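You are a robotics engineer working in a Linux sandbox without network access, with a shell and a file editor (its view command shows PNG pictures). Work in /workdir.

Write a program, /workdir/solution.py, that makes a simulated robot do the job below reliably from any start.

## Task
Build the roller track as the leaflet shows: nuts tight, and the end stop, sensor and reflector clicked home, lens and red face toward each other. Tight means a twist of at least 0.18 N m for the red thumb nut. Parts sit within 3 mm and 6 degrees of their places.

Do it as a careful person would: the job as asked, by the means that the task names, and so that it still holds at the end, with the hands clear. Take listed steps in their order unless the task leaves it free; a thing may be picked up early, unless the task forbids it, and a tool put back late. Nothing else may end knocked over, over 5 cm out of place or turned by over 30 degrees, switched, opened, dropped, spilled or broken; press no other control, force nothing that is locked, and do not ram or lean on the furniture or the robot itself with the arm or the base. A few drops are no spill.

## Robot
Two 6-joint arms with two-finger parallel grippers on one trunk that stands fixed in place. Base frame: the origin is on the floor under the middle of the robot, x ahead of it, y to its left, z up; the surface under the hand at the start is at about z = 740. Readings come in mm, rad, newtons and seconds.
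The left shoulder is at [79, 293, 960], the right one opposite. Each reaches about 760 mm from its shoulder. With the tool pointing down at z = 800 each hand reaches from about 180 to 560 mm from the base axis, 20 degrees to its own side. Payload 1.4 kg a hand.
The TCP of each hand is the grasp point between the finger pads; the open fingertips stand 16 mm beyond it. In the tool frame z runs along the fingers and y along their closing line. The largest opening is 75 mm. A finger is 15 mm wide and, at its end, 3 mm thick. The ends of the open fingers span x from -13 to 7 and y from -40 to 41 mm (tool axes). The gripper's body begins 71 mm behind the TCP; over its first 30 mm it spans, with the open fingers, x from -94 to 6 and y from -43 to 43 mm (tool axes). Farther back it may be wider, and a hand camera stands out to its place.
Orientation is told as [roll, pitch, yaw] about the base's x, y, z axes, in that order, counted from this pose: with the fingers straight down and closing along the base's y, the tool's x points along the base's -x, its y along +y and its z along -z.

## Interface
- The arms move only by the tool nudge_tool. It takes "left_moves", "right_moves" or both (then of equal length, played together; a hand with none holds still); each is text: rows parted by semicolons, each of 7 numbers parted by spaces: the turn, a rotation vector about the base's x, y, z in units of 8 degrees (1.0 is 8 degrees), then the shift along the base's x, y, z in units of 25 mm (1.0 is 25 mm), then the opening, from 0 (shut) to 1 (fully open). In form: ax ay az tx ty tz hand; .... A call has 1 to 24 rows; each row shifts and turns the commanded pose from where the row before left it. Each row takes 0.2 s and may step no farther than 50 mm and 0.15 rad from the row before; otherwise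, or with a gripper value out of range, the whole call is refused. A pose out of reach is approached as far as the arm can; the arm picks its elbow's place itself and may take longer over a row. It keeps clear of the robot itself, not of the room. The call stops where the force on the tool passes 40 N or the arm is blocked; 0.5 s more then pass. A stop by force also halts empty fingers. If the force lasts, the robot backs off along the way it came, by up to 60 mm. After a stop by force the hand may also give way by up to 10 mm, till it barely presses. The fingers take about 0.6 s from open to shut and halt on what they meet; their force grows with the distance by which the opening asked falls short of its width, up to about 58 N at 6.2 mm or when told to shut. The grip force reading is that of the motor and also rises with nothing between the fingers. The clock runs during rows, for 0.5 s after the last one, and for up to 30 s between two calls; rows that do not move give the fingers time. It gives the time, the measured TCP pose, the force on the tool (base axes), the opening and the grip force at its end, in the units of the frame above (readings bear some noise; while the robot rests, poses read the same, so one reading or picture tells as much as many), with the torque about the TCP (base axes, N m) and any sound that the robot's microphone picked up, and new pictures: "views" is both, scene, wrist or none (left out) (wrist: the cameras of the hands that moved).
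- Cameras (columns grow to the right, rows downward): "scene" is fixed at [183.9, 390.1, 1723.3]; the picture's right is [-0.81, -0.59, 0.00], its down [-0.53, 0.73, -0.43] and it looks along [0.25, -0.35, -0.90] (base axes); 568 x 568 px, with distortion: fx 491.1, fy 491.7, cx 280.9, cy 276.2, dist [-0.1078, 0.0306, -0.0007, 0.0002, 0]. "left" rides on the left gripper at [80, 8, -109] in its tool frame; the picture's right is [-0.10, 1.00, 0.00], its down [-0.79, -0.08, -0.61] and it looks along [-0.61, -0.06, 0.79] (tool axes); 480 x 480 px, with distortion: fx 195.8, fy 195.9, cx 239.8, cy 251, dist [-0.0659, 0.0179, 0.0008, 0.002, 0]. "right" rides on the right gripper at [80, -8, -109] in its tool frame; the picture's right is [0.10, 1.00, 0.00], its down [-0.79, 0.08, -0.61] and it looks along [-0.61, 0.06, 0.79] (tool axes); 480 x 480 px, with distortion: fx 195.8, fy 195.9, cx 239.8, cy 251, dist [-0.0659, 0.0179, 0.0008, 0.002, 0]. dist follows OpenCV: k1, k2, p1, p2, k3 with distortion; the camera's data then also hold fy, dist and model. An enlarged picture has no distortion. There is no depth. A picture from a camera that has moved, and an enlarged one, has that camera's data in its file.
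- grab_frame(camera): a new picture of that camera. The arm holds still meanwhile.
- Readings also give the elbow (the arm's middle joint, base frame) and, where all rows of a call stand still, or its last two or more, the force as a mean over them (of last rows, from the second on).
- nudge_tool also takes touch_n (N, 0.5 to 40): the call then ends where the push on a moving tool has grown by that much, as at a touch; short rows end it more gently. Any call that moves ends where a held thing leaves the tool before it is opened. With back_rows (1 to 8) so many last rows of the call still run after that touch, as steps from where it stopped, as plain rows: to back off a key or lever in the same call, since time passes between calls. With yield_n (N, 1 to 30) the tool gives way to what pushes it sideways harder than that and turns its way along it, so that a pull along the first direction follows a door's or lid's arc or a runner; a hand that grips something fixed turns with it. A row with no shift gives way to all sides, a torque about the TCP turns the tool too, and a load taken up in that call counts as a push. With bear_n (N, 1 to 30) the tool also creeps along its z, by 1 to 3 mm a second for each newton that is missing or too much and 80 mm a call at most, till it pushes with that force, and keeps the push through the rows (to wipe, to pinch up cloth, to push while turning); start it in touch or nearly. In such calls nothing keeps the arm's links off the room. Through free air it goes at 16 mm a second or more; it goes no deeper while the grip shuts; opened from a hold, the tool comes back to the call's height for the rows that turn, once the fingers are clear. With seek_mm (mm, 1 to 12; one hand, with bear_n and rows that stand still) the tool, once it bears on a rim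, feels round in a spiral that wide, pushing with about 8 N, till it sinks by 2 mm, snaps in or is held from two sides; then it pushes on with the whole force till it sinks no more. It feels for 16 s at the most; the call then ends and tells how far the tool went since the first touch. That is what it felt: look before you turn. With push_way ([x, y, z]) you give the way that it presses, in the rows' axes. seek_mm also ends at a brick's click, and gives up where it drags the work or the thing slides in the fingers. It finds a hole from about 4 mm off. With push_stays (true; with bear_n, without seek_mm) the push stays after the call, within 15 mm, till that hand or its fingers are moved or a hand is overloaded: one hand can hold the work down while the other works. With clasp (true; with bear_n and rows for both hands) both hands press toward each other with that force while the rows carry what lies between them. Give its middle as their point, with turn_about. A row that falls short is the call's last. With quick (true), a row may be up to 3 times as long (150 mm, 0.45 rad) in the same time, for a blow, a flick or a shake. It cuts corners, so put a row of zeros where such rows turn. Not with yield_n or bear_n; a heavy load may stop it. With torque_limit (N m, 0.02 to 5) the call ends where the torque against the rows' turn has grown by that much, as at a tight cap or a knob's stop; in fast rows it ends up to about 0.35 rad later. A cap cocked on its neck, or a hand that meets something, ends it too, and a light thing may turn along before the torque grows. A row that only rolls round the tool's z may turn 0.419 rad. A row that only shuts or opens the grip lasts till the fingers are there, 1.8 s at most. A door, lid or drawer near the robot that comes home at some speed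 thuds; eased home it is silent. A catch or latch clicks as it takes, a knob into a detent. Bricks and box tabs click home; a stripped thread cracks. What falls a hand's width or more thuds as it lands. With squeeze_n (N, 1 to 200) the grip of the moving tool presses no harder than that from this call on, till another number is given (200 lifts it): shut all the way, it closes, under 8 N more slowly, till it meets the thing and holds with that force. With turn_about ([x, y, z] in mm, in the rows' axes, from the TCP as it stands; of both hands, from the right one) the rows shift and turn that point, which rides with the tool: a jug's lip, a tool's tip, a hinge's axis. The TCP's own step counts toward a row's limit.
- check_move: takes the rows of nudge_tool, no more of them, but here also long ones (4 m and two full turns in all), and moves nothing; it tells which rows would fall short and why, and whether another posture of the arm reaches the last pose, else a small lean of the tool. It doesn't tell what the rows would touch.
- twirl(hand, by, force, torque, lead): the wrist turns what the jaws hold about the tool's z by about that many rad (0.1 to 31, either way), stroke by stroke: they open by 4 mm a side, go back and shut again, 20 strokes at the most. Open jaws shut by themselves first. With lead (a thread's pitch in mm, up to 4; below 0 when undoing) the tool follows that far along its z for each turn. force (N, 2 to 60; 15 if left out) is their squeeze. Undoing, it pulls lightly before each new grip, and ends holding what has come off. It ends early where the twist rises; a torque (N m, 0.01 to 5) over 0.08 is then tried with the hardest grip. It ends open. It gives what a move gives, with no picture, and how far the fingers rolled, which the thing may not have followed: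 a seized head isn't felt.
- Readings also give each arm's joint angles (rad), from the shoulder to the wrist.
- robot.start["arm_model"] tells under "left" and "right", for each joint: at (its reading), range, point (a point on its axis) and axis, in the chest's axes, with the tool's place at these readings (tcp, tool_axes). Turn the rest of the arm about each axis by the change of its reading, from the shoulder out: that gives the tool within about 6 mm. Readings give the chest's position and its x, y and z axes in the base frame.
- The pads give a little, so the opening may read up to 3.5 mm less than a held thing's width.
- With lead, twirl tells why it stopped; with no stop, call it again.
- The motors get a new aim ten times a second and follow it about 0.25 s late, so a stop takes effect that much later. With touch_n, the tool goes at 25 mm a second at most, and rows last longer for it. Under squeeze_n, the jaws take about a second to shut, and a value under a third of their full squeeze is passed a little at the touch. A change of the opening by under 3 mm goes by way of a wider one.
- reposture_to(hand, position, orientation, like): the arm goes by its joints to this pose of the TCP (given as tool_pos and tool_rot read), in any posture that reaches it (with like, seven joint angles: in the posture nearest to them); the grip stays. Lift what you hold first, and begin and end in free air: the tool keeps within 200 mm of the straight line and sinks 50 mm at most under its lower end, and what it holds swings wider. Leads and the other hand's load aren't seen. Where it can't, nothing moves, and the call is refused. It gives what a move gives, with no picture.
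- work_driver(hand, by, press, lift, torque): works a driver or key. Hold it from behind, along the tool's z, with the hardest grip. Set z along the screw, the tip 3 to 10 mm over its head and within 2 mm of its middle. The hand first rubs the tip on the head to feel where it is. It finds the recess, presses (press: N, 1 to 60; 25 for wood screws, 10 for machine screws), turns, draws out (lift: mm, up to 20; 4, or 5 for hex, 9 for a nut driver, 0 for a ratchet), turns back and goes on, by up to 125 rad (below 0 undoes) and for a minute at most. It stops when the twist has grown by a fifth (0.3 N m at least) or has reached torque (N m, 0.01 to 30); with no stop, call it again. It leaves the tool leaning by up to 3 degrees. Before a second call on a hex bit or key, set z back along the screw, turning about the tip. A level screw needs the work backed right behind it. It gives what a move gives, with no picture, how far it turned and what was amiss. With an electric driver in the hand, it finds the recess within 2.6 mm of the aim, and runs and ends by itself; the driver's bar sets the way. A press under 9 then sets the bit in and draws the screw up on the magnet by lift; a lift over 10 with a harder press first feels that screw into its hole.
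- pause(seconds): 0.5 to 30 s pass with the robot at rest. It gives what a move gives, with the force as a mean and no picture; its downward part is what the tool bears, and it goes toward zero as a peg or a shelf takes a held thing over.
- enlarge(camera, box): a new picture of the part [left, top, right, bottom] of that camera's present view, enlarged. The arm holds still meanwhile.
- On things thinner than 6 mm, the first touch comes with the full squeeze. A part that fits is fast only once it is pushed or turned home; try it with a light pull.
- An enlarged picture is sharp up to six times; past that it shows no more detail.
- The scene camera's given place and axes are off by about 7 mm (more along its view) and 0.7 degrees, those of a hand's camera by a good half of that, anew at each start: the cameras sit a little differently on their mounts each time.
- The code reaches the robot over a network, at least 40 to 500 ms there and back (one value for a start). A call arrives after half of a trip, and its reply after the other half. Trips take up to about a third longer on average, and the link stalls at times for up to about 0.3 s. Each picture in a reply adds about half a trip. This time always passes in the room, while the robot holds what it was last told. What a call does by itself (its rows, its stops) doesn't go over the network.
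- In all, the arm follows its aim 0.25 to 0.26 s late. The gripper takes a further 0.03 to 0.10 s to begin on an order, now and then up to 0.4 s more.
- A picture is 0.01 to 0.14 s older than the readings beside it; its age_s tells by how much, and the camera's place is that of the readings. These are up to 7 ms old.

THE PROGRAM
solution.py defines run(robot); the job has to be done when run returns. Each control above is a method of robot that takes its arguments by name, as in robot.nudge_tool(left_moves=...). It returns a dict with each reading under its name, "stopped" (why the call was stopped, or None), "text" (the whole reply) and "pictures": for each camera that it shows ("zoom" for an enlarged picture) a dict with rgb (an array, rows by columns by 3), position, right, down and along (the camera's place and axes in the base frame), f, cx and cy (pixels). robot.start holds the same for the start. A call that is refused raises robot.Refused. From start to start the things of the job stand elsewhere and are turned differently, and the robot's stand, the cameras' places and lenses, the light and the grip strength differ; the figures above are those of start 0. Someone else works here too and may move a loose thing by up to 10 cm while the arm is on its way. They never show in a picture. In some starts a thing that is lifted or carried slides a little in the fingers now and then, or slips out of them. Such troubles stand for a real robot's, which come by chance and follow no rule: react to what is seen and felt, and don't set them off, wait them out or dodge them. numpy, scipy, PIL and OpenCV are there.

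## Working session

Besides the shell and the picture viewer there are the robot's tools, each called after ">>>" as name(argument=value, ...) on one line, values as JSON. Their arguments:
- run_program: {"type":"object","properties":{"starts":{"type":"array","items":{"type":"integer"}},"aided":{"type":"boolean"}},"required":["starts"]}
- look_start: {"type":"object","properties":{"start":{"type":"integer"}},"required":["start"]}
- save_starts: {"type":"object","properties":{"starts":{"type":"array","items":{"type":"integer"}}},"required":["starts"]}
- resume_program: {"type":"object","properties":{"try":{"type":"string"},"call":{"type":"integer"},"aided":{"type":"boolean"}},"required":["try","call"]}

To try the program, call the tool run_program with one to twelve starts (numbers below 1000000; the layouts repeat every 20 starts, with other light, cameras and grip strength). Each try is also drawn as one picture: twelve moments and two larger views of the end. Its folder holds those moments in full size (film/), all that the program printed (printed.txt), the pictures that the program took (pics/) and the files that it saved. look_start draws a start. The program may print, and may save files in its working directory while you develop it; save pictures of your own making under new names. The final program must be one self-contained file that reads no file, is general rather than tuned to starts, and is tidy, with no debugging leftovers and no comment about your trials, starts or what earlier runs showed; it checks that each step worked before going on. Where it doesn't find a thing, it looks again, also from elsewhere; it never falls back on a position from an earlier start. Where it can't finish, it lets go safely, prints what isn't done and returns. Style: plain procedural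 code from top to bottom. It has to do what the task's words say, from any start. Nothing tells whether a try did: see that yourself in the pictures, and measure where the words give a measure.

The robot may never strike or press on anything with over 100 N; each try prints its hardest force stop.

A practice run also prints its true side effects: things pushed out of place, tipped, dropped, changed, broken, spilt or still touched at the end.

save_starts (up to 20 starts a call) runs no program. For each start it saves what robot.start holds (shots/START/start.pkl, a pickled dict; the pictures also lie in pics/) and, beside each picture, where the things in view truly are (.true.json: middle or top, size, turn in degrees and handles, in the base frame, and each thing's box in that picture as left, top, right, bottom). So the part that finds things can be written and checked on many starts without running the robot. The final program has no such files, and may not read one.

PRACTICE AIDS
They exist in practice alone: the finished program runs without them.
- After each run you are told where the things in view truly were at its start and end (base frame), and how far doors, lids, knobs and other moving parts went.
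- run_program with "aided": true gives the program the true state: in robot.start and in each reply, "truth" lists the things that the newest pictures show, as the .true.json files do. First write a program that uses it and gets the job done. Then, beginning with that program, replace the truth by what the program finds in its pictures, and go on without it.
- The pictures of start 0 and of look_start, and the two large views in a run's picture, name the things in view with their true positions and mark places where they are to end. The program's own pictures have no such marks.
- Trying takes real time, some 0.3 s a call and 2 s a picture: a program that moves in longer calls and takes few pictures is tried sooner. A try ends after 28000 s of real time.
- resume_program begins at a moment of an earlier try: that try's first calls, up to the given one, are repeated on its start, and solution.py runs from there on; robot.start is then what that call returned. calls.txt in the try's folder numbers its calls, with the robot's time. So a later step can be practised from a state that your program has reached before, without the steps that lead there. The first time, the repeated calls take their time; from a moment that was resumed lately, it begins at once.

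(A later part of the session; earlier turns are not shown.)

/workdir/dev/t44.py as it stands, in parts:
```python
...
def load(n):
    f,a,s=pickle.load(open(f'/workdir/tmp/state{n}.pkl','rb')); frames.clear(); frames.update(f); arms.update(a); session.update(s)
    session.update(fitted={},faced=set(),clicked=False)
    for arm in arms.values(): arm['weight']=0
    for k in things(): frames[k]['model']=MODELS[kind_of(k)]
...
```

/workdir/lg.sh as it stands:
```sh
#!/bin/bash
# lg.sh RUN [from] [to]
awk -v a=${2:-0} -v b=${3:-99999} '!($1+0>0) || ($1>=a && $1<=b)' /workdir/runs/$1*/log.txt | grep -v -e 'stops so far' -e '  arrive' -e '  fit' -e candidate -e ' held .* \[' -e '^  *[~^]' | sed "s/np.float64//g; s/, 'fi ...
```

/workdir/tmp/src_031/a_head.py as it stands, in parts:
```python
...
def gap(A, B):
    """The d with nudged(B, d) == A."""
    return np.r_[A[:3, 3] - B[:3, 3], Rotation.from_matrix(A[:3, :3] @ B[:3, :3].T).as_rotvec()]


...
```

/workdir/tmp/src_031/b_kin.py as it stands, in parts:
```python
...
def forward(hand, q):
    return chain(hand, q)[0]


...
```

View /workdir/tmp/m.png

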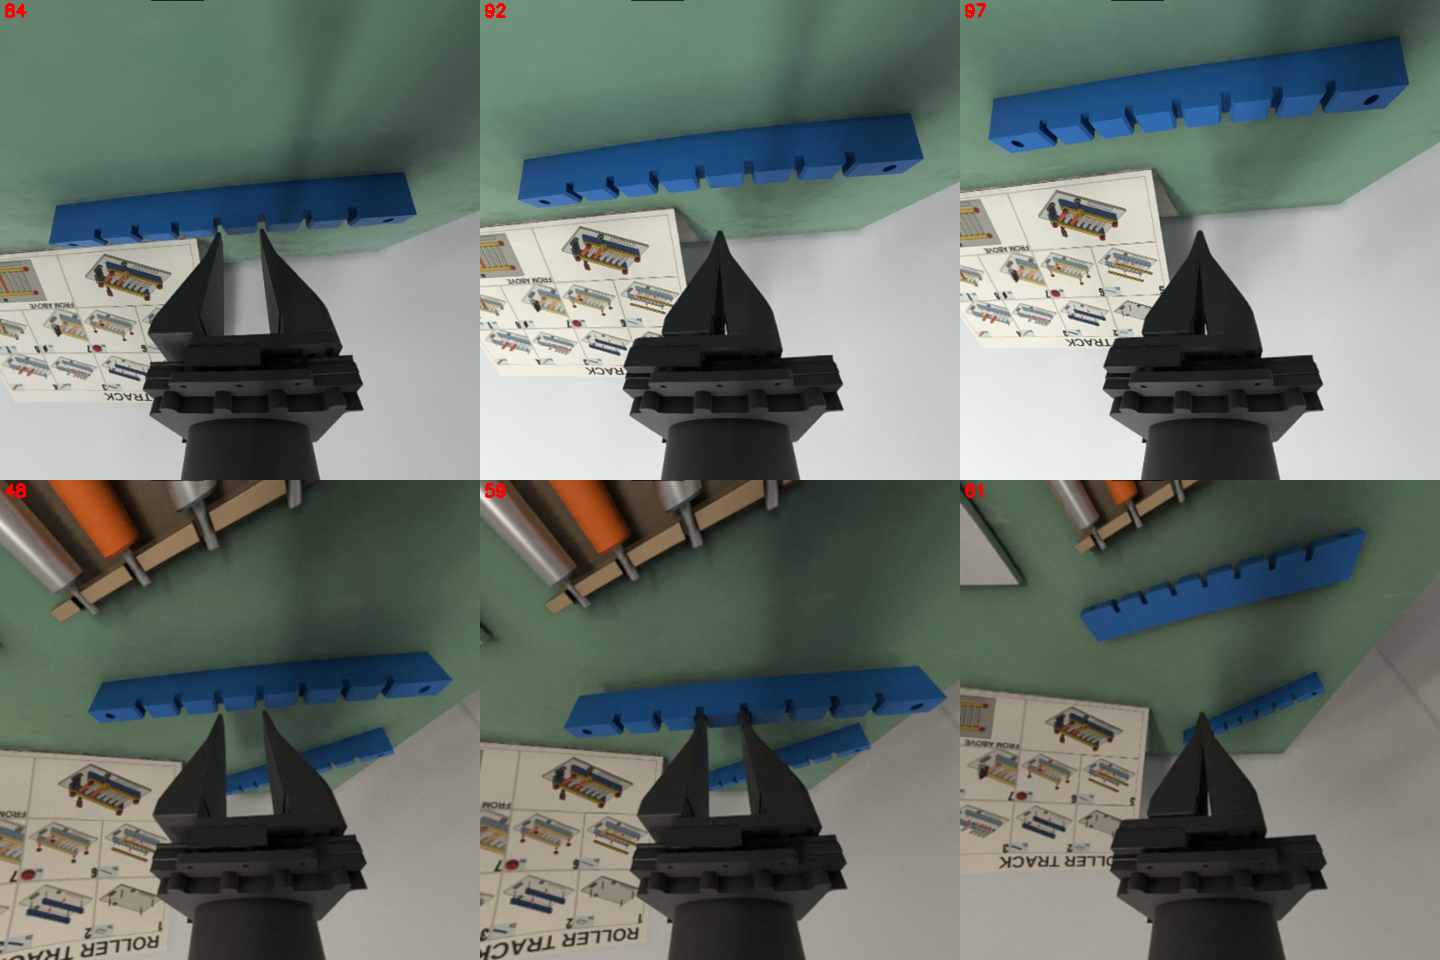

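```bash
cd /workdir && W=170 ./lg.sh 031_start21 150 245 | grep -v reposture; W=170 ./lg.sh 031_start21 565 610 | grep -v reposture;  W=170 ./lg.sh 031_start21 955 1010 | grep -v reposture
```

```text
 154  237.7 miss rail 2 [0.78, -6.22, -10.81, 0.02, -0.01, 0.0]
 155  238.9 width rail 2 0.0
 158  242.2 TROUBLE the fingers missed the rail 2
 160  245.6 take left rail 2 {pitch: 0, width: 16, opening: 28, loose: 28} [508.78, 396.25, 739.72] 0.0
 168  256.2 miss rail 2 [0.25, 0.72, 1.29, -0.0, -0.01, 0.0]
 169  257.5 width rail 2 15.8
 174  268.5 lookout right [507.95, -155.88, 885.08] [167.76, -290.57, 178.4]
 177  275.4 CHECKPOINT rail 2 held resume at 176
 183  280.2 line rail 2 62.0 [[-0.32, 1.53, 0.17], [-1.71, 0.47, -26.16]]
 189  286.2 line rail 2 62.0 [[4.45, 7.23, -1.41], [4.4, 6.76, 3.27]]
 194  290.7 line rail 2 62.0 [[4.5, 7.0, -1.38], [4.46, 6.51, 2.99]]
 199  294.7 line rail 2 62.0 [[3.03, 2.66, -1.7], [3.01, 2.0, 1.31]]
 202  297.6 pressed rail 2 [[-1.35, -0.67, 46.97], [-1.36, -1.2, 48.29]] 0
 204  304.1 TROUBLE the arm did not get there: stopped in row 13 (left hand): the force on the tool passed its limit at 40 N (the readings are from after the stop); the c
 211  316.3 lookout right [507.46, -156.4, 884.67] [167.76, -290.57, 178.4]
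 214  323.3 CHECKPOINT rail 2 held resume at 213
 220  328.3 line rail 2 62.0 [[1.18, 1.73, -4.44], [1.11, 2.44, 1.53]]
 225  332.2 line rail 2 62.0 [[0.48, 0.88, -4.43], [0.41, 0.82, 1.45]]
 230  336.0 line rail 2 62.0 [[0.44, -0.19, -3.85], [0.39, 0.2, 1.39]]
 233  338.4 pressed rail 2 [[-0.88, -1.06, 48.59], [-0.93, -2.55, 53.01]] 0
 237  342.9 home rail 2 3 [[-0.65, 0.56, 0.65], [-0.65, 0.26, -0.66]]
 239  346.4 TROUBLE the arm did not get there: out of reach, approached as far as the arm can: row 1
 242  350.4 take left rail 2 {pitch: 0, width: 16, opening: 28, loose: 28} [383.62, 59.96, 752.58] 0.01
 569  811.4 FITTED orange 2 True [[-1.04, -0.49, -0.06], [0.71, -0.48, -0.19]]
 569  811.4 CHECKPOINT orange 2 fitted resume at 567
 569  811.4 STEP orange 2 took 44
 569  811.4 take right strip 1 {pitch: 40, width: 16, opening: 28, loose: 28} [561.52, -362.33, 741.15] 0.38
 578  831.4 miss strip 1 [0.76, -0.46, 0.32, -0.0, 0.0, 0.0]
 579  832.6 width strip 1 15.0
 580  834.7 TROUBLE the arm did not get there: stopped in row 7 (right hand): the held thing left the tool; the commanded pose is now the measured one
 586  841.1 take right strip 1 {pitch: 30, width: 16, opening: 28, loose: 28} [564.28, -364.12, 741.17] 0.3
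 594  851.7 miss strip 1 [-0.16, 1.09, 0.26, -0.01, 0.0, 0.0]
 595  852.9 width strip 1 15.0
 600  865.0 lookout left [377.33, 202.89, 883.49] [-193.45, 193.45, 184.53]
 602  869.0 CHECKPOINT strip 1 held resume at 601
 608  873.8 line strip 1 28.0 [[2.44, -2.88, -1.64], [2.4, -1.22, 1.99]]
 960 1436.4 miss nut 1 [0.99, 0.08, -0.27, 0.0, 0.0, -0.01]
 961 1437.6 width nut 1 24.5
 965 1444.5 lookout left [444.28, 174.47, 887.32] [-86.84, 324.09, 178.4]
 967 1449.5 CHECKPOINT nut 1 held resume at 966
 972 1453.2 line nut 1 16.0 [[-0.19, 0.07, -0.69]]
 975 1455.9 pressed nut 1 [[0.53, 0.81, 10.99]] 0
 976 1461.0 rubbed nut 1 [[0.32, 1.35, 7.18]] 5
 979 1462.3 pressed nut 1 [[-0.65, 1.3, 5.55]] 5
 984 1467.5 FITTED nut 1 True [[0.04, 0.35, 0.03]]
 984 1467.5 CHECKPOINT nut 1 on resume at 982
 984 1467.5 tighten nut 1 right 137.6184124627601 -87.38158753723991
 991 1486.2 TROUBLE the fingers missed the nut 1
 993 1489.5 tighten nut 1 right 135.12456242674162 -82.37543757325838
 996 1494.6 TROUBLE the arm did not get there: stopped in row 8 (right hand): the force on the tool passed its limit at 40 N (the readings are from after the stop); the c
 999 1498.6 tighten nut 1 right 132.65149427356636 -77.34850572643364
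1002 1504.2 TROUBLE the arm did not get there: stopped in row 8 (right hand): the force on the tool passed its limit at 40 N (the readings are from after the stop); the c
1004 1507.3 TROUBLE the arm did not get there: stopped in row 7 (right hand): the force on the tool passed its limit at 40 N (the readings are from after the stop); the c
1006 1510.1 TROUBLE the arm did not get there: stopped in row 6 (right hand): the force on the tool passed its limit at 40 N (the readings are from after the stop); the c
1008 1512.6 TROUBLE the arm did not get there: stopped in row 5 (right hand): the force on the tool passed its limit at 40 N (the readings are from after the stop); the c
1008 1512.6 GIVEUP nut 1 the arm did not get there: stopped in row 5 (right hand): the force on the tool passed its limit at 40 N (the readings are from after the stop); 
```

```bash
cd /workdir && awk '$1>=143 && $1<=206' runs/031_start21/log.txt | grep -v 'stops so far' | cut -c1-170;  awk '$1>=237 && $1<=240' runs/031_start21/log.txt | grep -v 'stops so far' | cut -c1-400
```

```text
 143  223.6   arrive l free move [ 11. -11.  -0.] off [ 3.17 -2.37  0.42] dq [   1   76 -141  113  -14    1] F [1.  0.4 1. ]
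 144  223.6   fit rail 2 ov147 share 1.00 sup 1.00 n 137 surprise 0.3 slack 0
 145  225.5   arrive l free move [ -3.   3. -36.] off [1.67 0.13 3.75] dq [  0  43 -97  89  -3   2] F [ 7.3  2.1 -1.2]
 146  225.5   fit rail 2 ov148 share 0.99 sup 0.99 n 154 surprise 0.3 slack 0
 147  226.8   arrive l free move [-1.  0. -3.] off [ -7.51  -1.98 -14.8 ] dq [ -1  19  27 -16  -3   0] F [ 0.7 -0.5  2. ]
 148  228.3   arrive l free move [ 7.  2. 15.] off [-17.78  -4.21 -10.42] dq [ 0 22  5 54  0  4] F [-0.8 -0.1 -0.7]
 149  229.7   arrive l free move [18.  4. 11.] off [-18.4   -4.1   -7.91] dq [-1 21 -2 66  0 -4] F [ 1.1 -0.4 -1.9]
 150  231.1   arrive l free move [18.  4.  8.] off [-16.86  -3.38  -6.52] dq [-1 17 -1 61  2 -2] F [-0.7 -1.5 -2.3]
 151  233.2   arrive l free move [ 17.   3. -22.] off [11.69  0.89 20.99] dq [  3  -9 -70  52  -3   0] F [9.7 3.7 0.7]
 152  234.8   arrive l free move [-13.  -1. -21.] off [ 8.08  0.53 13.39] dq [  1   0 -56  42  -5   0] F [2.2 0.1 0.1]
 153  236.3   arrive l free move [ -8.  -0. -14.] off [ 6.69  1.07 10.27] dq [  1   0 -43  31  -1   0] F [-0.1  0.1 -1.4]
 154  237.7   arrive l free move [ -7.  -1. -10.] off [ 6.49  1.07 10.67] dq [  0  -1 -43  32  -3   0] F [8.6 2.3 0.3]
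 154  237.7 miss rail 2 [0.78, -6.22, -10.81, 0.02, -0.01, 0.0]
 155  238.9 width rail 2 0.0
 157  242.2   arrive l free move [-5. -1. 38.] off [ 8.25  1.59 11.22] dq [  1  18 -79  51   1   2] F [ 0.9 -0.1 -1.1]
 158  242.2   fit rail 2 ov149 share 0.93 sup 0.78 n 113 surprise 12.8 slack 10
 158  242.2 TROUBLE the fingers missed the rail 2
 159  243.6   arrive l push move [0. 0. 0.] off [-0.01  0.08  0.16] dq [0 0 0 0 0 0] F [ 1.3 -0.7 -2.3]
 160  245.6   arrive l free move [-0. -0. 30.] off [11.12  2.64 26.75] dq [   0   18 -139   87    0    0] F [-6.4 -2.2 -2.1]
 160  245.6 take left rail 2 {'pitch': 0, 'width': 16, 'opening': 28, 'loose': 28, 'final': True, 'cost': 0.0} [508.78, 396.25, 739.72] 0.0
 161  248.2   arrive l free move [-43.  -9. -54.] off [ 2.97 -0.1   0.9 ] dq [  2  26 -50  37   0   3] F [ 0.  -0.9  2.1]
 162  248.2   fit rail 2 ov150 share 1.00 sup 1.00 n 136 surprise 0.3 slack 0
 163  250.5   arrive l free move [ -3.  -1. -37.] off [0.62 1.99 1.92] dq [ -2   5 -18  17   5  -3] F [ 1.4 -0.3  1. ]
 164  250.5   fit rail 2 ov151 share 0.99 sup 0.98 n 148 surprise 0.7 slack 0
 165  252.8   arrive l free move [ -1.  -1. -29.] off [-0.42 -1.84  3.56] dq [  3 -14  11  -1  -2   3] F [0.3 0.7 1.6]
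 166  253.9   arrive l free move [ 0.  2. -4.] off [-2.34 -0.77 -3.11] dq [2 6 1 4 4 0] F [1.3 0.7 0.3]
 167  255.0   arrive l free move [2. 1. 3.] off [3.39 0.85 5.63] dq [  0   7 -37  34   0   0] F [-2.3 -0.7  0.8]
 168  256.2   arrive l free move [-3. -1. -6.] off [-0.68 -0.05 -1.35] dq [ 0  2  1 -1  1  0] F [2.3 1.2 0.8]
 168  256.2 miss rail 2 [0.25, 0.72, 1.29, -0.0, -0.01, 0.0]
 169  257.5 width rail 2 15.8
 170  259.5   arrive l free move [ 0.  0. 25.] off [ 7.32  1.76 15.82] dq [  0 -22 -26  19   0   0] F [-1.2 -0.2 -2.8]
 171  259.5   fit rail 2 ov152 share 0.98 sup 0.65 n 98 surprise 0.5 slack 0
 171  259.5 held rail 2 [-31.1    0.11  26.26] [ 179.9   -0.7 -179.9]
 173  268.5   arrive l free move [-135. -276.   51.] off [ 2.28  2.08 -4.18] dq [-17 -44  81 -91 -23 -19] F [ 0.8 -0.9  0.7]
 174  268.5   fit plate ov153 share 0.94 sup 0.72 n 161 surprise 2.2 slack 0
 174  268.5   fit rail 1 ov153 share 0.98 sup 0.95 n 95 surprise 1.3 slack 0
 174  268.5   fit rail 2 ov153 share 1.00 sup 0.78 n 78 surprise 0.1 slack 0
 174  268.5 held rail 2 [-30.97   0.11  26.34] [ 179.9   -0.8 -179.9]
 174  268.5 lookout right [507.95, -155.88, 885.08] [167.76, -290.57, 178.4]
 176  275.4   arrive r free move [215. 294. -78.] off [-2.3   0.69  0.39] dq [ 2 -6  8 -1 -4 12] F [-2.3 -1.2  0.1]
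 177  275.4   fit plate ov154 share 0.98 sup 0.86 n 86 surprise 1.4 slack 0
 177  275.4   fit rail 1 ov154 share 0.93 sup 0.64 n 29 surprise 0.7 slack 0
 177  275.4 CHECKPOINT rail 2 held resume at 176
 178  277.1   arrive l free move [ -2.  -3. -14.] off [1.71 0.11 1.62] dq [ -9 -41  55 -60 -16 -18] F [-3.5  4.1  0.4]
 179  278.1   arrive l free move [-2. -0. -3.] off [0.82 0.03 4.32] dq [ -8 -11  -3   7 -17  -9] F [-1.4  3.8 -1.1]
 180  279.2   arrive l free move [-1.  1. -4.] off [ 0.94 -0.83  3.72] dq [  0 -10  -1   0   0   0] F [-2.   3.8 -2.4]
 181  280.2   arrive l free move [-1.  1. -4.] off [ 0.99 -0.77  3.71] dq [  0 -10   0   0   0   0] F [-0.4  2.3 -0.8]
 182  280.2   fit plate ov155 share 0.94 sup 0.59 n 150 surprise 0.5 slack 0
 182  280.2   fit rail 1 ov155 share 0.98 sup 0.92 n 161 surprise 1.5 slack 0
 182  280.2   fit rail 2 ov155 share 0.99 sup 0.75 n 106 surprise 5.4 slack 10
 182  280.2 held rail 2 [-29.14  -0.06  44.13] [ 179.7   -8.2 -179.5]
 183  280.2   fit plate ov156 share 0.00 sup 0.00 n 0 surprise 0.0 slack 0
 183  280.2   fit rail 1 ov156 share 0.00 sup 0.00 n 0 surprise 0.0 slack 0
 183  280.2   fit rail 2 ov156 share 1.00 sup 0.96 n 13 surprise 0.3 slack 0
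 183  280.2 line rail 2 62.0 [[-0.32, 1.53, 0.17], [-1.71, 0.47, -26.16]]
 184  282.5   arrive l free move [-0.  3. 10.] off [4.15 1.6  3.24] dq [-13 -42  51 -62  -8  -6] F [ 1.2 -1.9 -1.6]
 185  283.7   arrive l free move [-6. -1. -4.] off [ 6.21 -4.78  0.45] dq [  2  -5   8 -40   2  -3] F [-0.4  1.2  0.3]
 186  285.0   arrive l free move [-7.  5. -0.] off [ 6.52 -4.47  0.06] dq [  0   1   0 -33   2  -1] F [-3.   3.  -0.3]
 187  286.2   arrive l free move [-6.  5. -0.] off [ 6.35 -4.62  0.18] dq [  0   0   0 -32   0   0] F [1.  0.1 1.6]
 188  286.2   fit plate ov157 share 0.93 sup 0.44 n 159 surprise 1.8 slack 0
 188  286.2   fit rail 1 ov157 share 0.99 sup 0.88 n 117 surprise 1.8 slack 0
 188  286.2   fit rail 2 ov157 share 0.99 sup 0.75 n 111 surprise 0.5 slack 0
 188  286.2 held rail 2 [-29.07  -0.14  44.1 ] [ 179.6   -8.2 -179.5]
 189  286.2   fit plate ov158 share 0.00 sup 0.00 n 0 surprise 0.0 slack 0
 189  286.2   fit rail 1 ov158 share 0.00 sup 0.00 n 0 surprise 0.0 slack 0
 189  286.2   fit rail 2 ov158 share 1.00 sup 1.00 n 11 surprise 0.1 slack 0
 189  286.2 line rail 2 62.0 [[4.45, 7.23, -1.41], [4.4, 6.76, 3.27]]
 190  288.2   arrive l free move [-6.  4. -0.] off [ 6.15 -3.84  0.18] dq [  0   0   0 -30   3   0] F [-1.4  1.2  0.6]
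 191  289.4   arrive l free move [-6.  4. -0.] off [ 6.16 -3.85  0.25] dq [  0   0   0 -30   3   0] F [-0.2  0.8  1.6]
 192  290.7   arrive l free move [-6.  4. -0.] off [ 6.13 -3.84  0.29] dq [  0   0   0 -30   3   0] F [ 2.2 -0.1  1.7]
 193  290.7   fit plate ov159 share 0.94 sup 0.49 n 154 surprise 0.3 slack 0
 193  290.7   fit rail 1 ov159 share 0.99 sup 0.59 n 144 surprise 1.6 slack 0
 193  290.7   fit rail 2 ov159 share 0.99 sup 0.67 n 108 surprise 0.3 slack 0
 193  290.7 held rail 2 [-29.12  -0.17  44.25] [ 179.6   -8.3 -179.5]
 194  290.7   fit plate ov160 share 0.00 sup 0.00 n 0 surprise 0.0 slack 0
 194  290.7   fit rail 1 ov160 share 0.00 sup 0.00 n 0 surprise 0.0 slack 0
 194  290.7   fit rail 2 ov160 share 1.00 sup 1.00 n 10 surprise 0.0 slack 0
 194  290.7 line rail 2 62.0 [[4.5, 7.0, -1.38], [4.46, 6.51, 2.99]]
 195  292.7   arrive l free move [-6.  4. -0.] off [ 4.25 -3.24  0.01] dq [  0   0   0 -23  -1   0] F [-0.1  1.1  0.7]
 196  293.7   arrive l free move [-4.  3. -0.] off [ 3.79 -2.96 -0.11] dq [  0   1  -1 -19  -1   0] F [ 0.  -0.1  0.2]
 197  294.7   arrive l free move [-4.  3. -0.] off [ 2.63 -2.4  -0.01] dq [  0   0   0 -15  -1   1] F [-2.2  1.6  0.4]
 198  294.7   fit plate ov161 share 0.92 sup 0.51 n 154 surprise 0.4 slack 0
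 198  294.7   fit rail 1 ov161 share 0.99 sup 0.96 n 151 surprise 2.0 slack 0
 198  294.7   fit rail 2 ov161 share 0.99 sup 0.82 n 106 surprise 0.2 slack 0
 198  294.7 held rail 2 [-29.16  -0.19  44.38] [ 179.6   -8.3 -179.5]
 199  294.7   fit plate ov162 share 0.00 sup 0.00 n 0 surprise 0.0 slack 0
 199  294.7   fit rail 1 ov162 share 0.00 sup 0.00 n 0 surprise 0.0 slack 0
 199  294.7   fit rail 2 ov162 share 0.00 sup 0.00 n 0 surprise 0.0 slack 0
 199  294.7 line rail 2 62.0 [[3.03, 2.66, -1.7], [3.01, 2.0, 1.31]]
 200  297.6   arrive l push move [-1.  3. -9.] off [-2.73  1.65 -5.27] dq [ -3  -9  37 -34  -9  -5] F [-1.6 -0.4  1.8]
 201  297.6   fit plate ov163 share 0.95 sup 0.75 n 129 surprise 0.9 slack 10
 201  297.6   fit rail 1 ov163 share 0.99 sup 0.84 n 160 surprise 2.0 slack 0
 201  297.6   fit rail 2 ov163 share 0.99 sup 0.99 n 81 surprise 3.1 slack 0
 201  297.6 held rail 2 [-29.12  -0.2   44.57] [ 179.6   -8.6 -179.5]
 202  297.6   fit plate ov164 share 0.00 sup 0.00 n 0 surprise 0.0 slack 0
 202  297.6   fit rail 1 ov164 share 0.00 sup 0.00 n 0 surprise 0.0 slack 0
 202  297.6   fit rail 2 ov164 share 0.00 sup 0.00 n 0 surprise 0.0 slack 0
 202  297.6 pressed rail 2 [[-1.35, -0.67, 46.97], [-1.36, -1.2, 48.29]] 0
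 203  300.9   arrive l push move [  1.  -2. -39.] off [-1.1   1.31 35.73] dq [   1 -108   15   48    4   -1] F [-2.5  2.3 25.2]
 204  304.1 TROUBLE the arm did not get there: stopped in row 13 (left hand): the force on the tool passed its limit at 40 N (the readings are from after the stop); the c
 205  305.2   arrive l push move [0. 0. 0.] off [-0.66  0.13 -1.47] dq [  0 -13  29 -34  -2   0] F [ 4.1 -2.6  5.9]
 206  307.3   arrive l free move [ 0.  0. 30.] off [-0.59  0.45 -8.18] dq [  0  -9  53 -72   0   0] F [ 1.9 -0.6 -3.5]
 237  342.9   fit plate ov176 share 1.00 sup 0.78 n 34 surprise 1.2 slack 0
 237  342.9   fit rail 1 ov176 share 0.00 sup 0.00 n 0 surprise 0.0 slack 0
 237  342.9   fit rail 2 ov176 share 0.16 sup 0.18 n 51 surprise 1.1 slack 0
 237  342.9 home rail 2 3 [[-0.65, 0.56, 0.65], [-0.65, 0.26, -0.66]]
 238  345.0   arrive l push move [0. 0. 0.] off [-0.31  0.11  0.58] dq [  0 -15  24 -26   0  -1] F [ 3.3 -2.9  7.2]
 239  346.4 TROUBLE the arm did not get there: out of reach, approached as far as the arm can: row 1
 240  347.5   arrive l push move [0. 0. 0.] off [ -6.07   4.49 -14.59] dq [   0  -24  117 -141    2    0] F [ 4.5 -3.9 -0.2]
```

```bash
cd /workdir && awk '$1>=126 && $1<=143' runs/031_start21/log.txt | grep -v -e 'stops so far' -e '  fit' | cut -c1-250; python - <<'EOF'
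import pickle, numpy as np
np.set_printoptions(precision=2,suppress=True,linewidth=200)
L=pickle.load(open('/workdir/runs/031_start21/arrive.pkl','rb'))
for l in L:
    if 128<=l[0]<=147: print(l[0],l[1][0],'push' if l[8] else 'free','goal',l[3],'aim-read',(1000*(l[5]-l[6])).round())
R=pickle.load(open('/workdir/runs/031_start21/rec.pkl','rb'))
for c,k,kw,r in R:
    if c in (138,139,140,141,142,143,239): print(c,k,[l for l in r['text'].split('\n') if not l.startswith(('left_','right_','chest','time'))])
EOF
```

```text
 126  195.5   arrive l free move [-2. -2. -1.] off [-0.25  1.75 -2.05] dq [-2  5 -3  0  2  0] F [-3.7 -1.4  1.2]
 127  196.5   arrive l free move [ 0. -2.  0.] off [-0.56  0.91 -0.75] dq [ 0 -2  6 -4  6  7] F [-0.7 -0.2  1. ]
 128  197.6   arrive l free move [ 1. -1.  1.] off [1.09 0.31 0.69] dq [ 0  0 -2 -3  0 -2] F [-1.7  0.1  1.1]
 129  199.0   arrive l free move [ -1.  -0. -14.] off [1.28 1.34 1.84] dq [-2 -2 -1 -4  1  1] F [1.6 0.5 2. ]
 130  200.0   arrive l free move [-2. -1. -1.] off [ 0.9  -0.18 -0.75] dq [  2   0   6 -12   5   0] F [-0.3  0.1  1.1]
 130  200.0 miss rail 2 [-0.41, 0.01, 0.13, -0.0, -0.0, -0.0]
 131  201.3 width rail 2 24.8
 132  203.3   arrive l free move [ 0.  0. 25.] off [4.6  0.56 4.25] dq [  0   4 -18  -2   0  -1] F [-0.7  0.5 -3.4]
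 133  203.3 held rail 2 [21.51 16.16 37.43] [-139.8    0.1   89.9]
 133  203.3 park rail 2 [530.0, 400.0, 739.69] 105.00000000000001
 135  210.4   arrive l free move [-158.   45.    1.] off [1.82 1.74 4.43] dq [  2  -5 -12  15  15  -1] F [ 1.2 -0.5  1.1]
 136  210.4 held rail 2 [21.52 16.16 37.43] [-139.8    0.1   89.9]
 137  212.3   arrive l free move [ -2.  -2. -29.] off [-0.64 -1.17  1.1 ] dq [ 2 -4  0  7  3  8] F [0.8 0.1 1.1]
 138  213.8   arrive l push move [ 1.  1. -6.] off [-3.03 -1.17  0.37] dq [ 2 -8  7  8  2 -4] F [-0.6 -0.2  3.4]
 138  213.8 landed rail 2 [-3.3, -1.07, 0.4, 0.0, 0.01, -0.0]
 139  214.8   arrive l push move [0. 0. 0.] off [-0.16  0.06  0.02] dq [ 0  0 -1  2  0 -2] F [ 2.3  0.9 -1.4]
 141  218.1   arrive l free move [ 0. -0. 45.] off [0.16 0.18 2.19] dq [ 0 -3 -9 15  0  0] F [-0.7  0.5 -2.1]
 142  218.1 take left rail 2 {'pitch': 0, 'width': 16, 'opening': 28, 'loose': 28, 'final': True, 'cost': 0.0} [527.98, 399.06, 739.74] 0.0
 143  223.6   arrive l free move [ 11. -11.  -0.] off [ 3.17 -2.37  0.42] dq [   1   76 -141  113  -14    1] F [1.  0.4 1. ]
128 l free goal [-0.09  1.13  0.95  0.38  1.42 -0.17] aim-read [-12.  31.  13. -10. -34. -21.]
129 l free goal [-0.09  1.15  0.95  0.35  1.42 -0.18] aim-read [ -2.  34.  16.  -8. -13. -20.]
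130 l free goal [-0.09  1.15  0.95  0.36  1.42 -0.18] aim-read [ -4.  34.  10.  11. -39. -21.]
132 l free goal [-0.09  1.11  0.93  0.41  1.42 -0.18] aim-read [ -8. -19.   8. -14. -27. -12.]
135 l free goal [-0.16  0.55  1.95 -0.06  1.64  0.08] aim-read [-18.  28.  23. -43. -26.  -7.]
137 l free goal [-0.16  0.62  1.97 -0.14  1.64  0.08] aim-read [-18.  31.  21. -47. -45. -12.]
138 l push goal [-0.16  0.63  1.97 -0.16  1.64  0.08] aim-read [-19.  48.  20. -27. -47. -16.]
139 l push goal [-0.16  0.62  1.98 -0.15  1.64  0.07] aim-read [-14.  19.  21. -17. -38. -12.]
141 l free goal [-0.16  0.51  1.94  0.    1.64  0.07] aim-read [-11.   1.  18. -20. -34. -14.]
143 l free goal [-0.24  0.92  1.08  1.13  1.57  1.59] aim-read [ -18.  -38.  171. -140.  -27.  -11.]
145 l free goal [-0.24  0.97  1.14  1.03  1.57  1.59] aim-read [ -17.  -53.  137. -127.  -16.  -22.]
147 l free goal [-0.24  1.02  1.05  1.12  1.57  1.59] aim-read [ -16.    4.  110. -112.  -14.  -23.]
138 nudge_tool ["left joints allow a turn about the tool's z of: [2.094, -1.92]"]
139 nudge_tool ["left joints allow a turn about the tool's z of: [2.094, -1.92]"]
140 nudge_tool ["left joints allow a turn about the tool's z of: [2.094, -1.92]"]
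141 nudge_tool ["left joints allow a turn about the tool's z of: [2.094, -1.92]"]
142 grab_frame ['taken']
143 nudge_tool ["left joints allow a turn about the tool's z of: [0.873, -0.349]"]
239 nudge_tool ["left hand out of reach, approached as far as the arm can: row 1 (row 1: the arm can't take that pose from this posture; short by 0.0 mm and 0.07 rad)", "left joints allow a turn about the tool's z of: [1.047, -3.142]", 'stops so far: 1, the hardest at 40 N']
```

```bash
cd /workdir && cat > dev/t64.py <<'EOF'
exec(open('/workdir/dev/vl.py').read())
np.set_printoptions(precision=0)
run,hand,a,b=sys.argv[1],sys.argv[2],int(sys.argv[3]),int(sys.argv[4])
L=pickle.load(open(f'/workdir/runs/{run}/arrive.pkl','rb'))
R={c:(k,kw,r) for c,k,kw,r in pickle.load(open(f'/workdir/runs/{run}/rec.pkl','rb'))}
for l in L:
    if a<=l[0]<=b and l[1][0]==hand:
        A,B=forward(l[1],l[5]),forward(l[1],l[6]); d=gap(A,B)
        print(l[0],'push' if l[8] else 'free','rows',R[l[0]][1].get(l[1]+'_moves','').count(';')+1,'q',(100*l[6]).round(),'aim-read',(1000*(l[5]-l[6])).round(),'pos',d[:3],'rot(tool)',1000*B[:3,:3].T@d[3:])
EOF
python dev/t64.py 031_start21 l 0 215 | awk 'NR<=34 || (NR>50 && NR%2==0)' | cut -c1-190
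```

```text
1 free rows 9 q [  9.   6. 137. 136. 161.   9.] aim-read [ -0.  -7. -10.   8.   6.  -3.] pos [-1.  1.  5.] rot(tool) [ -6. -10.   2.]
4 free rows 14 q [ 39.  38. 137. 131. 154. -74.] aim-read [  3.  10. -10.  -2.  -5. -11.] pos [ 3. -3. -1.] rot(tool) [ 2. -6. 14.]
7 free rows 10 q [ 45.  26. 185.  54. 175. -56.] aim-read [  5. -10.  -0.   0.  11.   9.] pos [-0. -0.  4.] rot(tool) [-13.  -4.  -7.]
10 free rows 13 q [ 31. -13. 219.  57. 151.  33.] aim-read [-2. -7.  9.  1. -5.  7.] pos [-3.  0. -1.] rot(tool) [ 3.  4. -9.]
13 free rows 19 q [  13.   60.  113.  141.  157. -153.] aim-read [ -5.  14. -14.   7.   9. -11.] pos [ 2.  4. -2.] rot(tool) [7. 9. 6.]
16 free rows 22 q [-29.  33. 147.  95. 139.  10.] aim-read [ -6. -13.   9.  -6. -11.   5.] pos [-1.  0.  3.] rot(tool) [ 10. -11.  -8.]
19 free rows 9 q [-39.  20. 155. 114. 149. -55.] aim-read [ -3. -10.   7.   5.   8.  -9.] pos [-4.  1.  1.] rot(tool) [-7.  6.  5.]
22 free rows 8 q [-57.   5. 183. 105. 155. -23.] aim-read [ -2. -10.   7.  -6.  12.  12.] pos [-2.  2.  1.] rot(tool) [-14.  -7. -14.]
62 free rows 16 q [ 24.  80. 116. 114. 159.  22.] aim-read [ 3. 11.  6. -6.  6.  4.] pos [-1. -0. -6.] rot(tool) [-8.  9. -0.]
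65 free rows 5 q [ 24.  83. 124. 103. 158.  21.] aim-read [ -6.  18.   2.  -3.  -9. -11.] pos [-2.  2. -8.] rot(tool) [ 6. 18.  5.]
68 free rows 7 q [ 23.  89. 129.  92. 158.  20.] aim-read [-3. 13.  6. -7.  6. -3.] pos [-2.  3. -7.] rot(tool) [-9.  9.  0.]
72 push rows 10 q [ 27.  74. 156.  79. 158.  24.] aim-read [ 11.  10.  29. 195. -22.   6.] pos [-58.   8.   3.] rot(tool) [-34. 233.   5.]
75 push rows 10 q [ 30.  64. 175.  74. 157.  26.] aim-read [ 12.   5.  34. 170. -31.   4.] pos [-54.   7.   5.] rot(tool) [-26. 209.   5.]
78 push rows 3 q [ 29.  64. 175.  73. 158.  26.] aim-read [ 4.  2. -6. 10. -7. -2.] pos [-1. -2.  1.] rot(tool) [5. 8. 5.]
80 push rows 2 q [ 29.  64. 175.  73. 158.  26.] aim-read [ 1.  1. -4.  0. -2. -2.] pos [ 1. -1.  0.] rot(tool) [ 2. -2.  3.]
81 free rows 9 q [ 29.  53. 162.  97. 158.  26.] aim-read [  0. -20.  -2.   3.  -1.  -4.] pos [ 2. -1.  7.] rot(tool) [  6. -18.   4.]
85 free rows 19 q [ -34.  116.   60.  130.  123. -150.] aim-read [  2.  20. -13.   5.  -9.   2.] pos [ 0. -3. -6.] rot(tool) [12. -8. -4.]
87 free rows 5 q [ -36.  119.   68.  121.  124. -151.] aim-read [ -2.   6.  27. -24.  10.  -4.] pos [ -3.   2. -10.] rot(tool) [ 8. 10. -1.]
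89 free rows 2 q [ -36.  119.   71.  118.  122. -154.] aim-read [-2.  1. -2. -2. -6. -4.] pos [1. 0. 0.] rot(tool) [-4. -6.  3.]
90 free rows 3 q [ -36.  118.   70.  119.  122. -153.] aim-read [ -2. -17.   6.  -9.  -5.  12.] pos [3. 1. 7.] rot(tool) [-20.  -5.  -6.]
91 free rows 7 q [ -35.  120.   77.  109.  124. -150.] aim-read [ 4. 21. -3. -5.  9.  7.] pos [ -2.  -1. -10.] rot(tool) [13. 10. -7.]
92 free rows 2 q [ -35.  120.   78.  109.  122. -153.] aim-read [  4.  18.  -6.  -3.  -6. -10.] pos [ 0. -3. -7.] rot(tool) [10. -6. 10.]
93 free rows 2 q [ -35.  120.   77.  109.  122. -151.] aim-read [ 4. 16. -2. -7. -6. 10.] pos [-0. -3. -7.] rot(tool) [ 8. -5. -9.]
95 free rows 7 q [ -36.  117.   73.  116.  122. -151.] aim-read [  1. -23. -17.   3.  -3.   2.] pos [ 7.  2. 17.] rot(tool) [-35.  -6.  12.]
97 free rows 23 q [  39.   87.  104.  103.  126. -116.] aim-read [  3.  14. -15.   1.   2.   6.] pos [ 2. -2. -3.] rot(tool) [-0.  1. -3.]
101 free rows 4 q [  39.   89.  106.   98.  124. -117.] aim-read [  5.   9.   4. -16. -13.  -6.] pos [-0. -5. -5.] rot(tool) [  4. -13.  12.]
102 free rows 2 q [  39.   89.  107.   97.  124. -117.] aim-read [  3.  13.  -3.  -9. -18.  -6.] pos [-0. -5. -5.] rot(tool) [ 10. -16.   8.]
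105 push rows 7 q [  39.   89.  109.   95.  124. -116.] aim-read [ -6.  27.  13. -24. -10.   7.] pos [ -1.   2. -16.] rot(tool) [ 16.  -3. -18.]
108 push rows 19 q [  39.   87.  114.   90.  123. -117.] aim-read [  6. -18.  -8.  10.   9.   9.] pos [ 1. -2. 10.] rot(tool) [-14.   2.   0.]
109 push rows 4 q [  38.   91.  111.   93.  124. -116.] aim-read [ -2.  16. -21.  18.  10.   5.] pos [ 0.  3. -3.] rot(tool) [  7.  15. -11.]
112 push rows 10 q [  39.   90.  113.   89.  124. -116.] aim-read [  7.  70.  46. -99.   6. -12.] pos [ -2.  -2. -44.] rot(tool) [15. 11. 12.]
113 push rows 14 q [  39.   96.  119.   79.  124. -116.] aim-read [ 6. 38.  4. -9.  9. -8.] pos [ -6.   1. -19.] rot(tool) [27. 20.  3.]
116 push rows 2 q [  38.   96.  118.   79.  124. -116.] aim-read [ 6. -1.  2. -2. -4. -3.] pos [-1. -3. -0.] rot(tool) [ 3. -4.  9.]
118 free rows 8 q [  38.   89.  108.   94.  122. -116.] aim-read [ 4. -6. 19. -6.  4. -2.] pos [-3. -0. -2.] rot(tool) [6. 6. 3.]
148 free rows 4 q [-26. 102. 107. 112. 158. 156.] aim-read [ -17.  -40.  105. -102.  -14.  -26.] pos [-3.  5. -6.] rot(tool) [38. 14.  9.]
150 free rows 4 q [-26. 101. 106. 112. 159. 156.] aim-read [ -15.  -46.  109. -120.  -17.  -20.] pos [ 1.  5. -5.] rot(tool) [57. 16.  4.]
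152 free rows 5 q [-25. 100. 112.  96. 159. 157.] aim-read [  -9.  -28.  112. -112.  -11.  -10.] pos [ -5.   1. -13.] rot(tool) [27. 10.  1.]
154 free rows 4 q [-25. 100. 114.  94. 159. 157.] aim-read [  -9.  -26.  112. -110.  -10.  -11.] pos [ -6.   1. -14.] rot(tool) [24.  9.  1.]
159 push rows 2 q [-26.  96. 102. 111. 158. 157.] aim-read [-19. -49. 112. -97. -31. -26.] pos [-4.  3. -3.] rot(tool) [35. 29.  8.]
161 free rows 9 q [-26.  86. 117. 107. 158. 144.] aim-read [ -20.  -15.  129. -122.  -30.  -27.] pos [-10.   2. -24.] rot(tool) [12. 28.  7.]
165 free rows 7 q [-25.  92. 132.  85. 158. 145.] aim-read [ -11.    9.   88. -103.  -29.  -14.] pos [ -8.  -2. -22.] rot(tool) [10. 27.  4.]
167 free rows 2 q [-25.  93. 128.  88. 160. 145.] aim-read [ -12.   -4.   92. -104.  -17.  -13.] pos [ -7.   1. -18.] rot(tool) [17. 14.  1.]
170 free rows 7 q [-25.  87. 126.  94. 160. 145.] aim-read [-13. -38.  83. -94. -27. -19.] pos [ 1.  2. -1.] rot(tool) [52. 19.  5.]
178 free rows 4 q [ 64.  59. 160.  85. 155. -95.] aim-read [ 12.  49.  -1. -10.  13.  13.] pos [ -5.  -0. -18.] rot(tool) [24. 32. -1.]
180 free rows 2 q [ 65.  59. 160.  86. 157. -93.] aim-read [ 15.  29.   3. -18.  21.  11.] pos [ -2.  -2. -11.] rot(tool) [-0. 24.  5.]
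184 free rows 4 q [ 58.  49. 169.  79. 146. -98.] aim-read [  2.   4.  25. -31.  -5.  -3.] pos [-2. -1. -7.] rot(tool) [ 2. -6.  6.]
186 free rows 3 q [ 61.  49. 169.  76. 149. -96.] aim-read [ 11.  35.  17. -26.   5.   8.] pos [ -5.  -1. -17.] rot(tool) [20. 18.  0.]
190 free rows 3 q [ 61.  50. 169.  76. 148. -96.] aim-read [ 11.  34.  18. -17. -11.   8.] pos [ -9.  -2. -18.] rot(tool) [37. 10. -1.]
192 free rows 3 q [ 61.  49. 169.  76. 148. -96.] aim-read [ 11.  35.  17. -10. -13.   8.] pos [-10.  -1. -18.] rot(tool) [44. 13. -1.]
196 free rows 2 q [ 61.  50. 169.  77. 148. -96.] aim-read [ 11.  34.  19. -13. -11.   9.] pos [-10.  -1. -17.] rot(tool) [41. 12. -2.]
200 push rows 7 q [ 58.  53. 169.  78. 145. -98.] aim-read [-2. 51. 14. 12. -8. -1.] pos [-12.   7. -22.] rot(tool) [ 67.  36. -10.]
205 push rows 2 q [ 59.  60. 180.  57. 145. -98.] aim-read [ 2. 15. 29. -8. -1.  0.] pos [-10.   6. -12.] rot(tool) [31. 19. -3.]
210 free rows 5 q [ 60.  48. 168.  87. 147. -97.] aim-read [  9. -16. -23.  11.  -2.   8.] pos [ 3. -7. 11.] rot(tool) [-20. -17.   3.]
```

```bash
cd /workdir && ls && wc -l src/*.py
```

```text
dev
lg.sh
mk.sh
pics
runs
shots
solution.py
src
start0
tmp
    82 src/a_head.py
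    47 src/b_kin.py
   222 src/c_models.py
   265 src/d_vision.py
   282 src/e_belief.py
   265 src/f_motion.py
   201 src/g_survey.py
   238 src/h_plan.py
   225 src/i_handle.py
   151 src/j_bring.py
   241 src/k_steps.py
    78 src/z_dev.py
  2297 total
```

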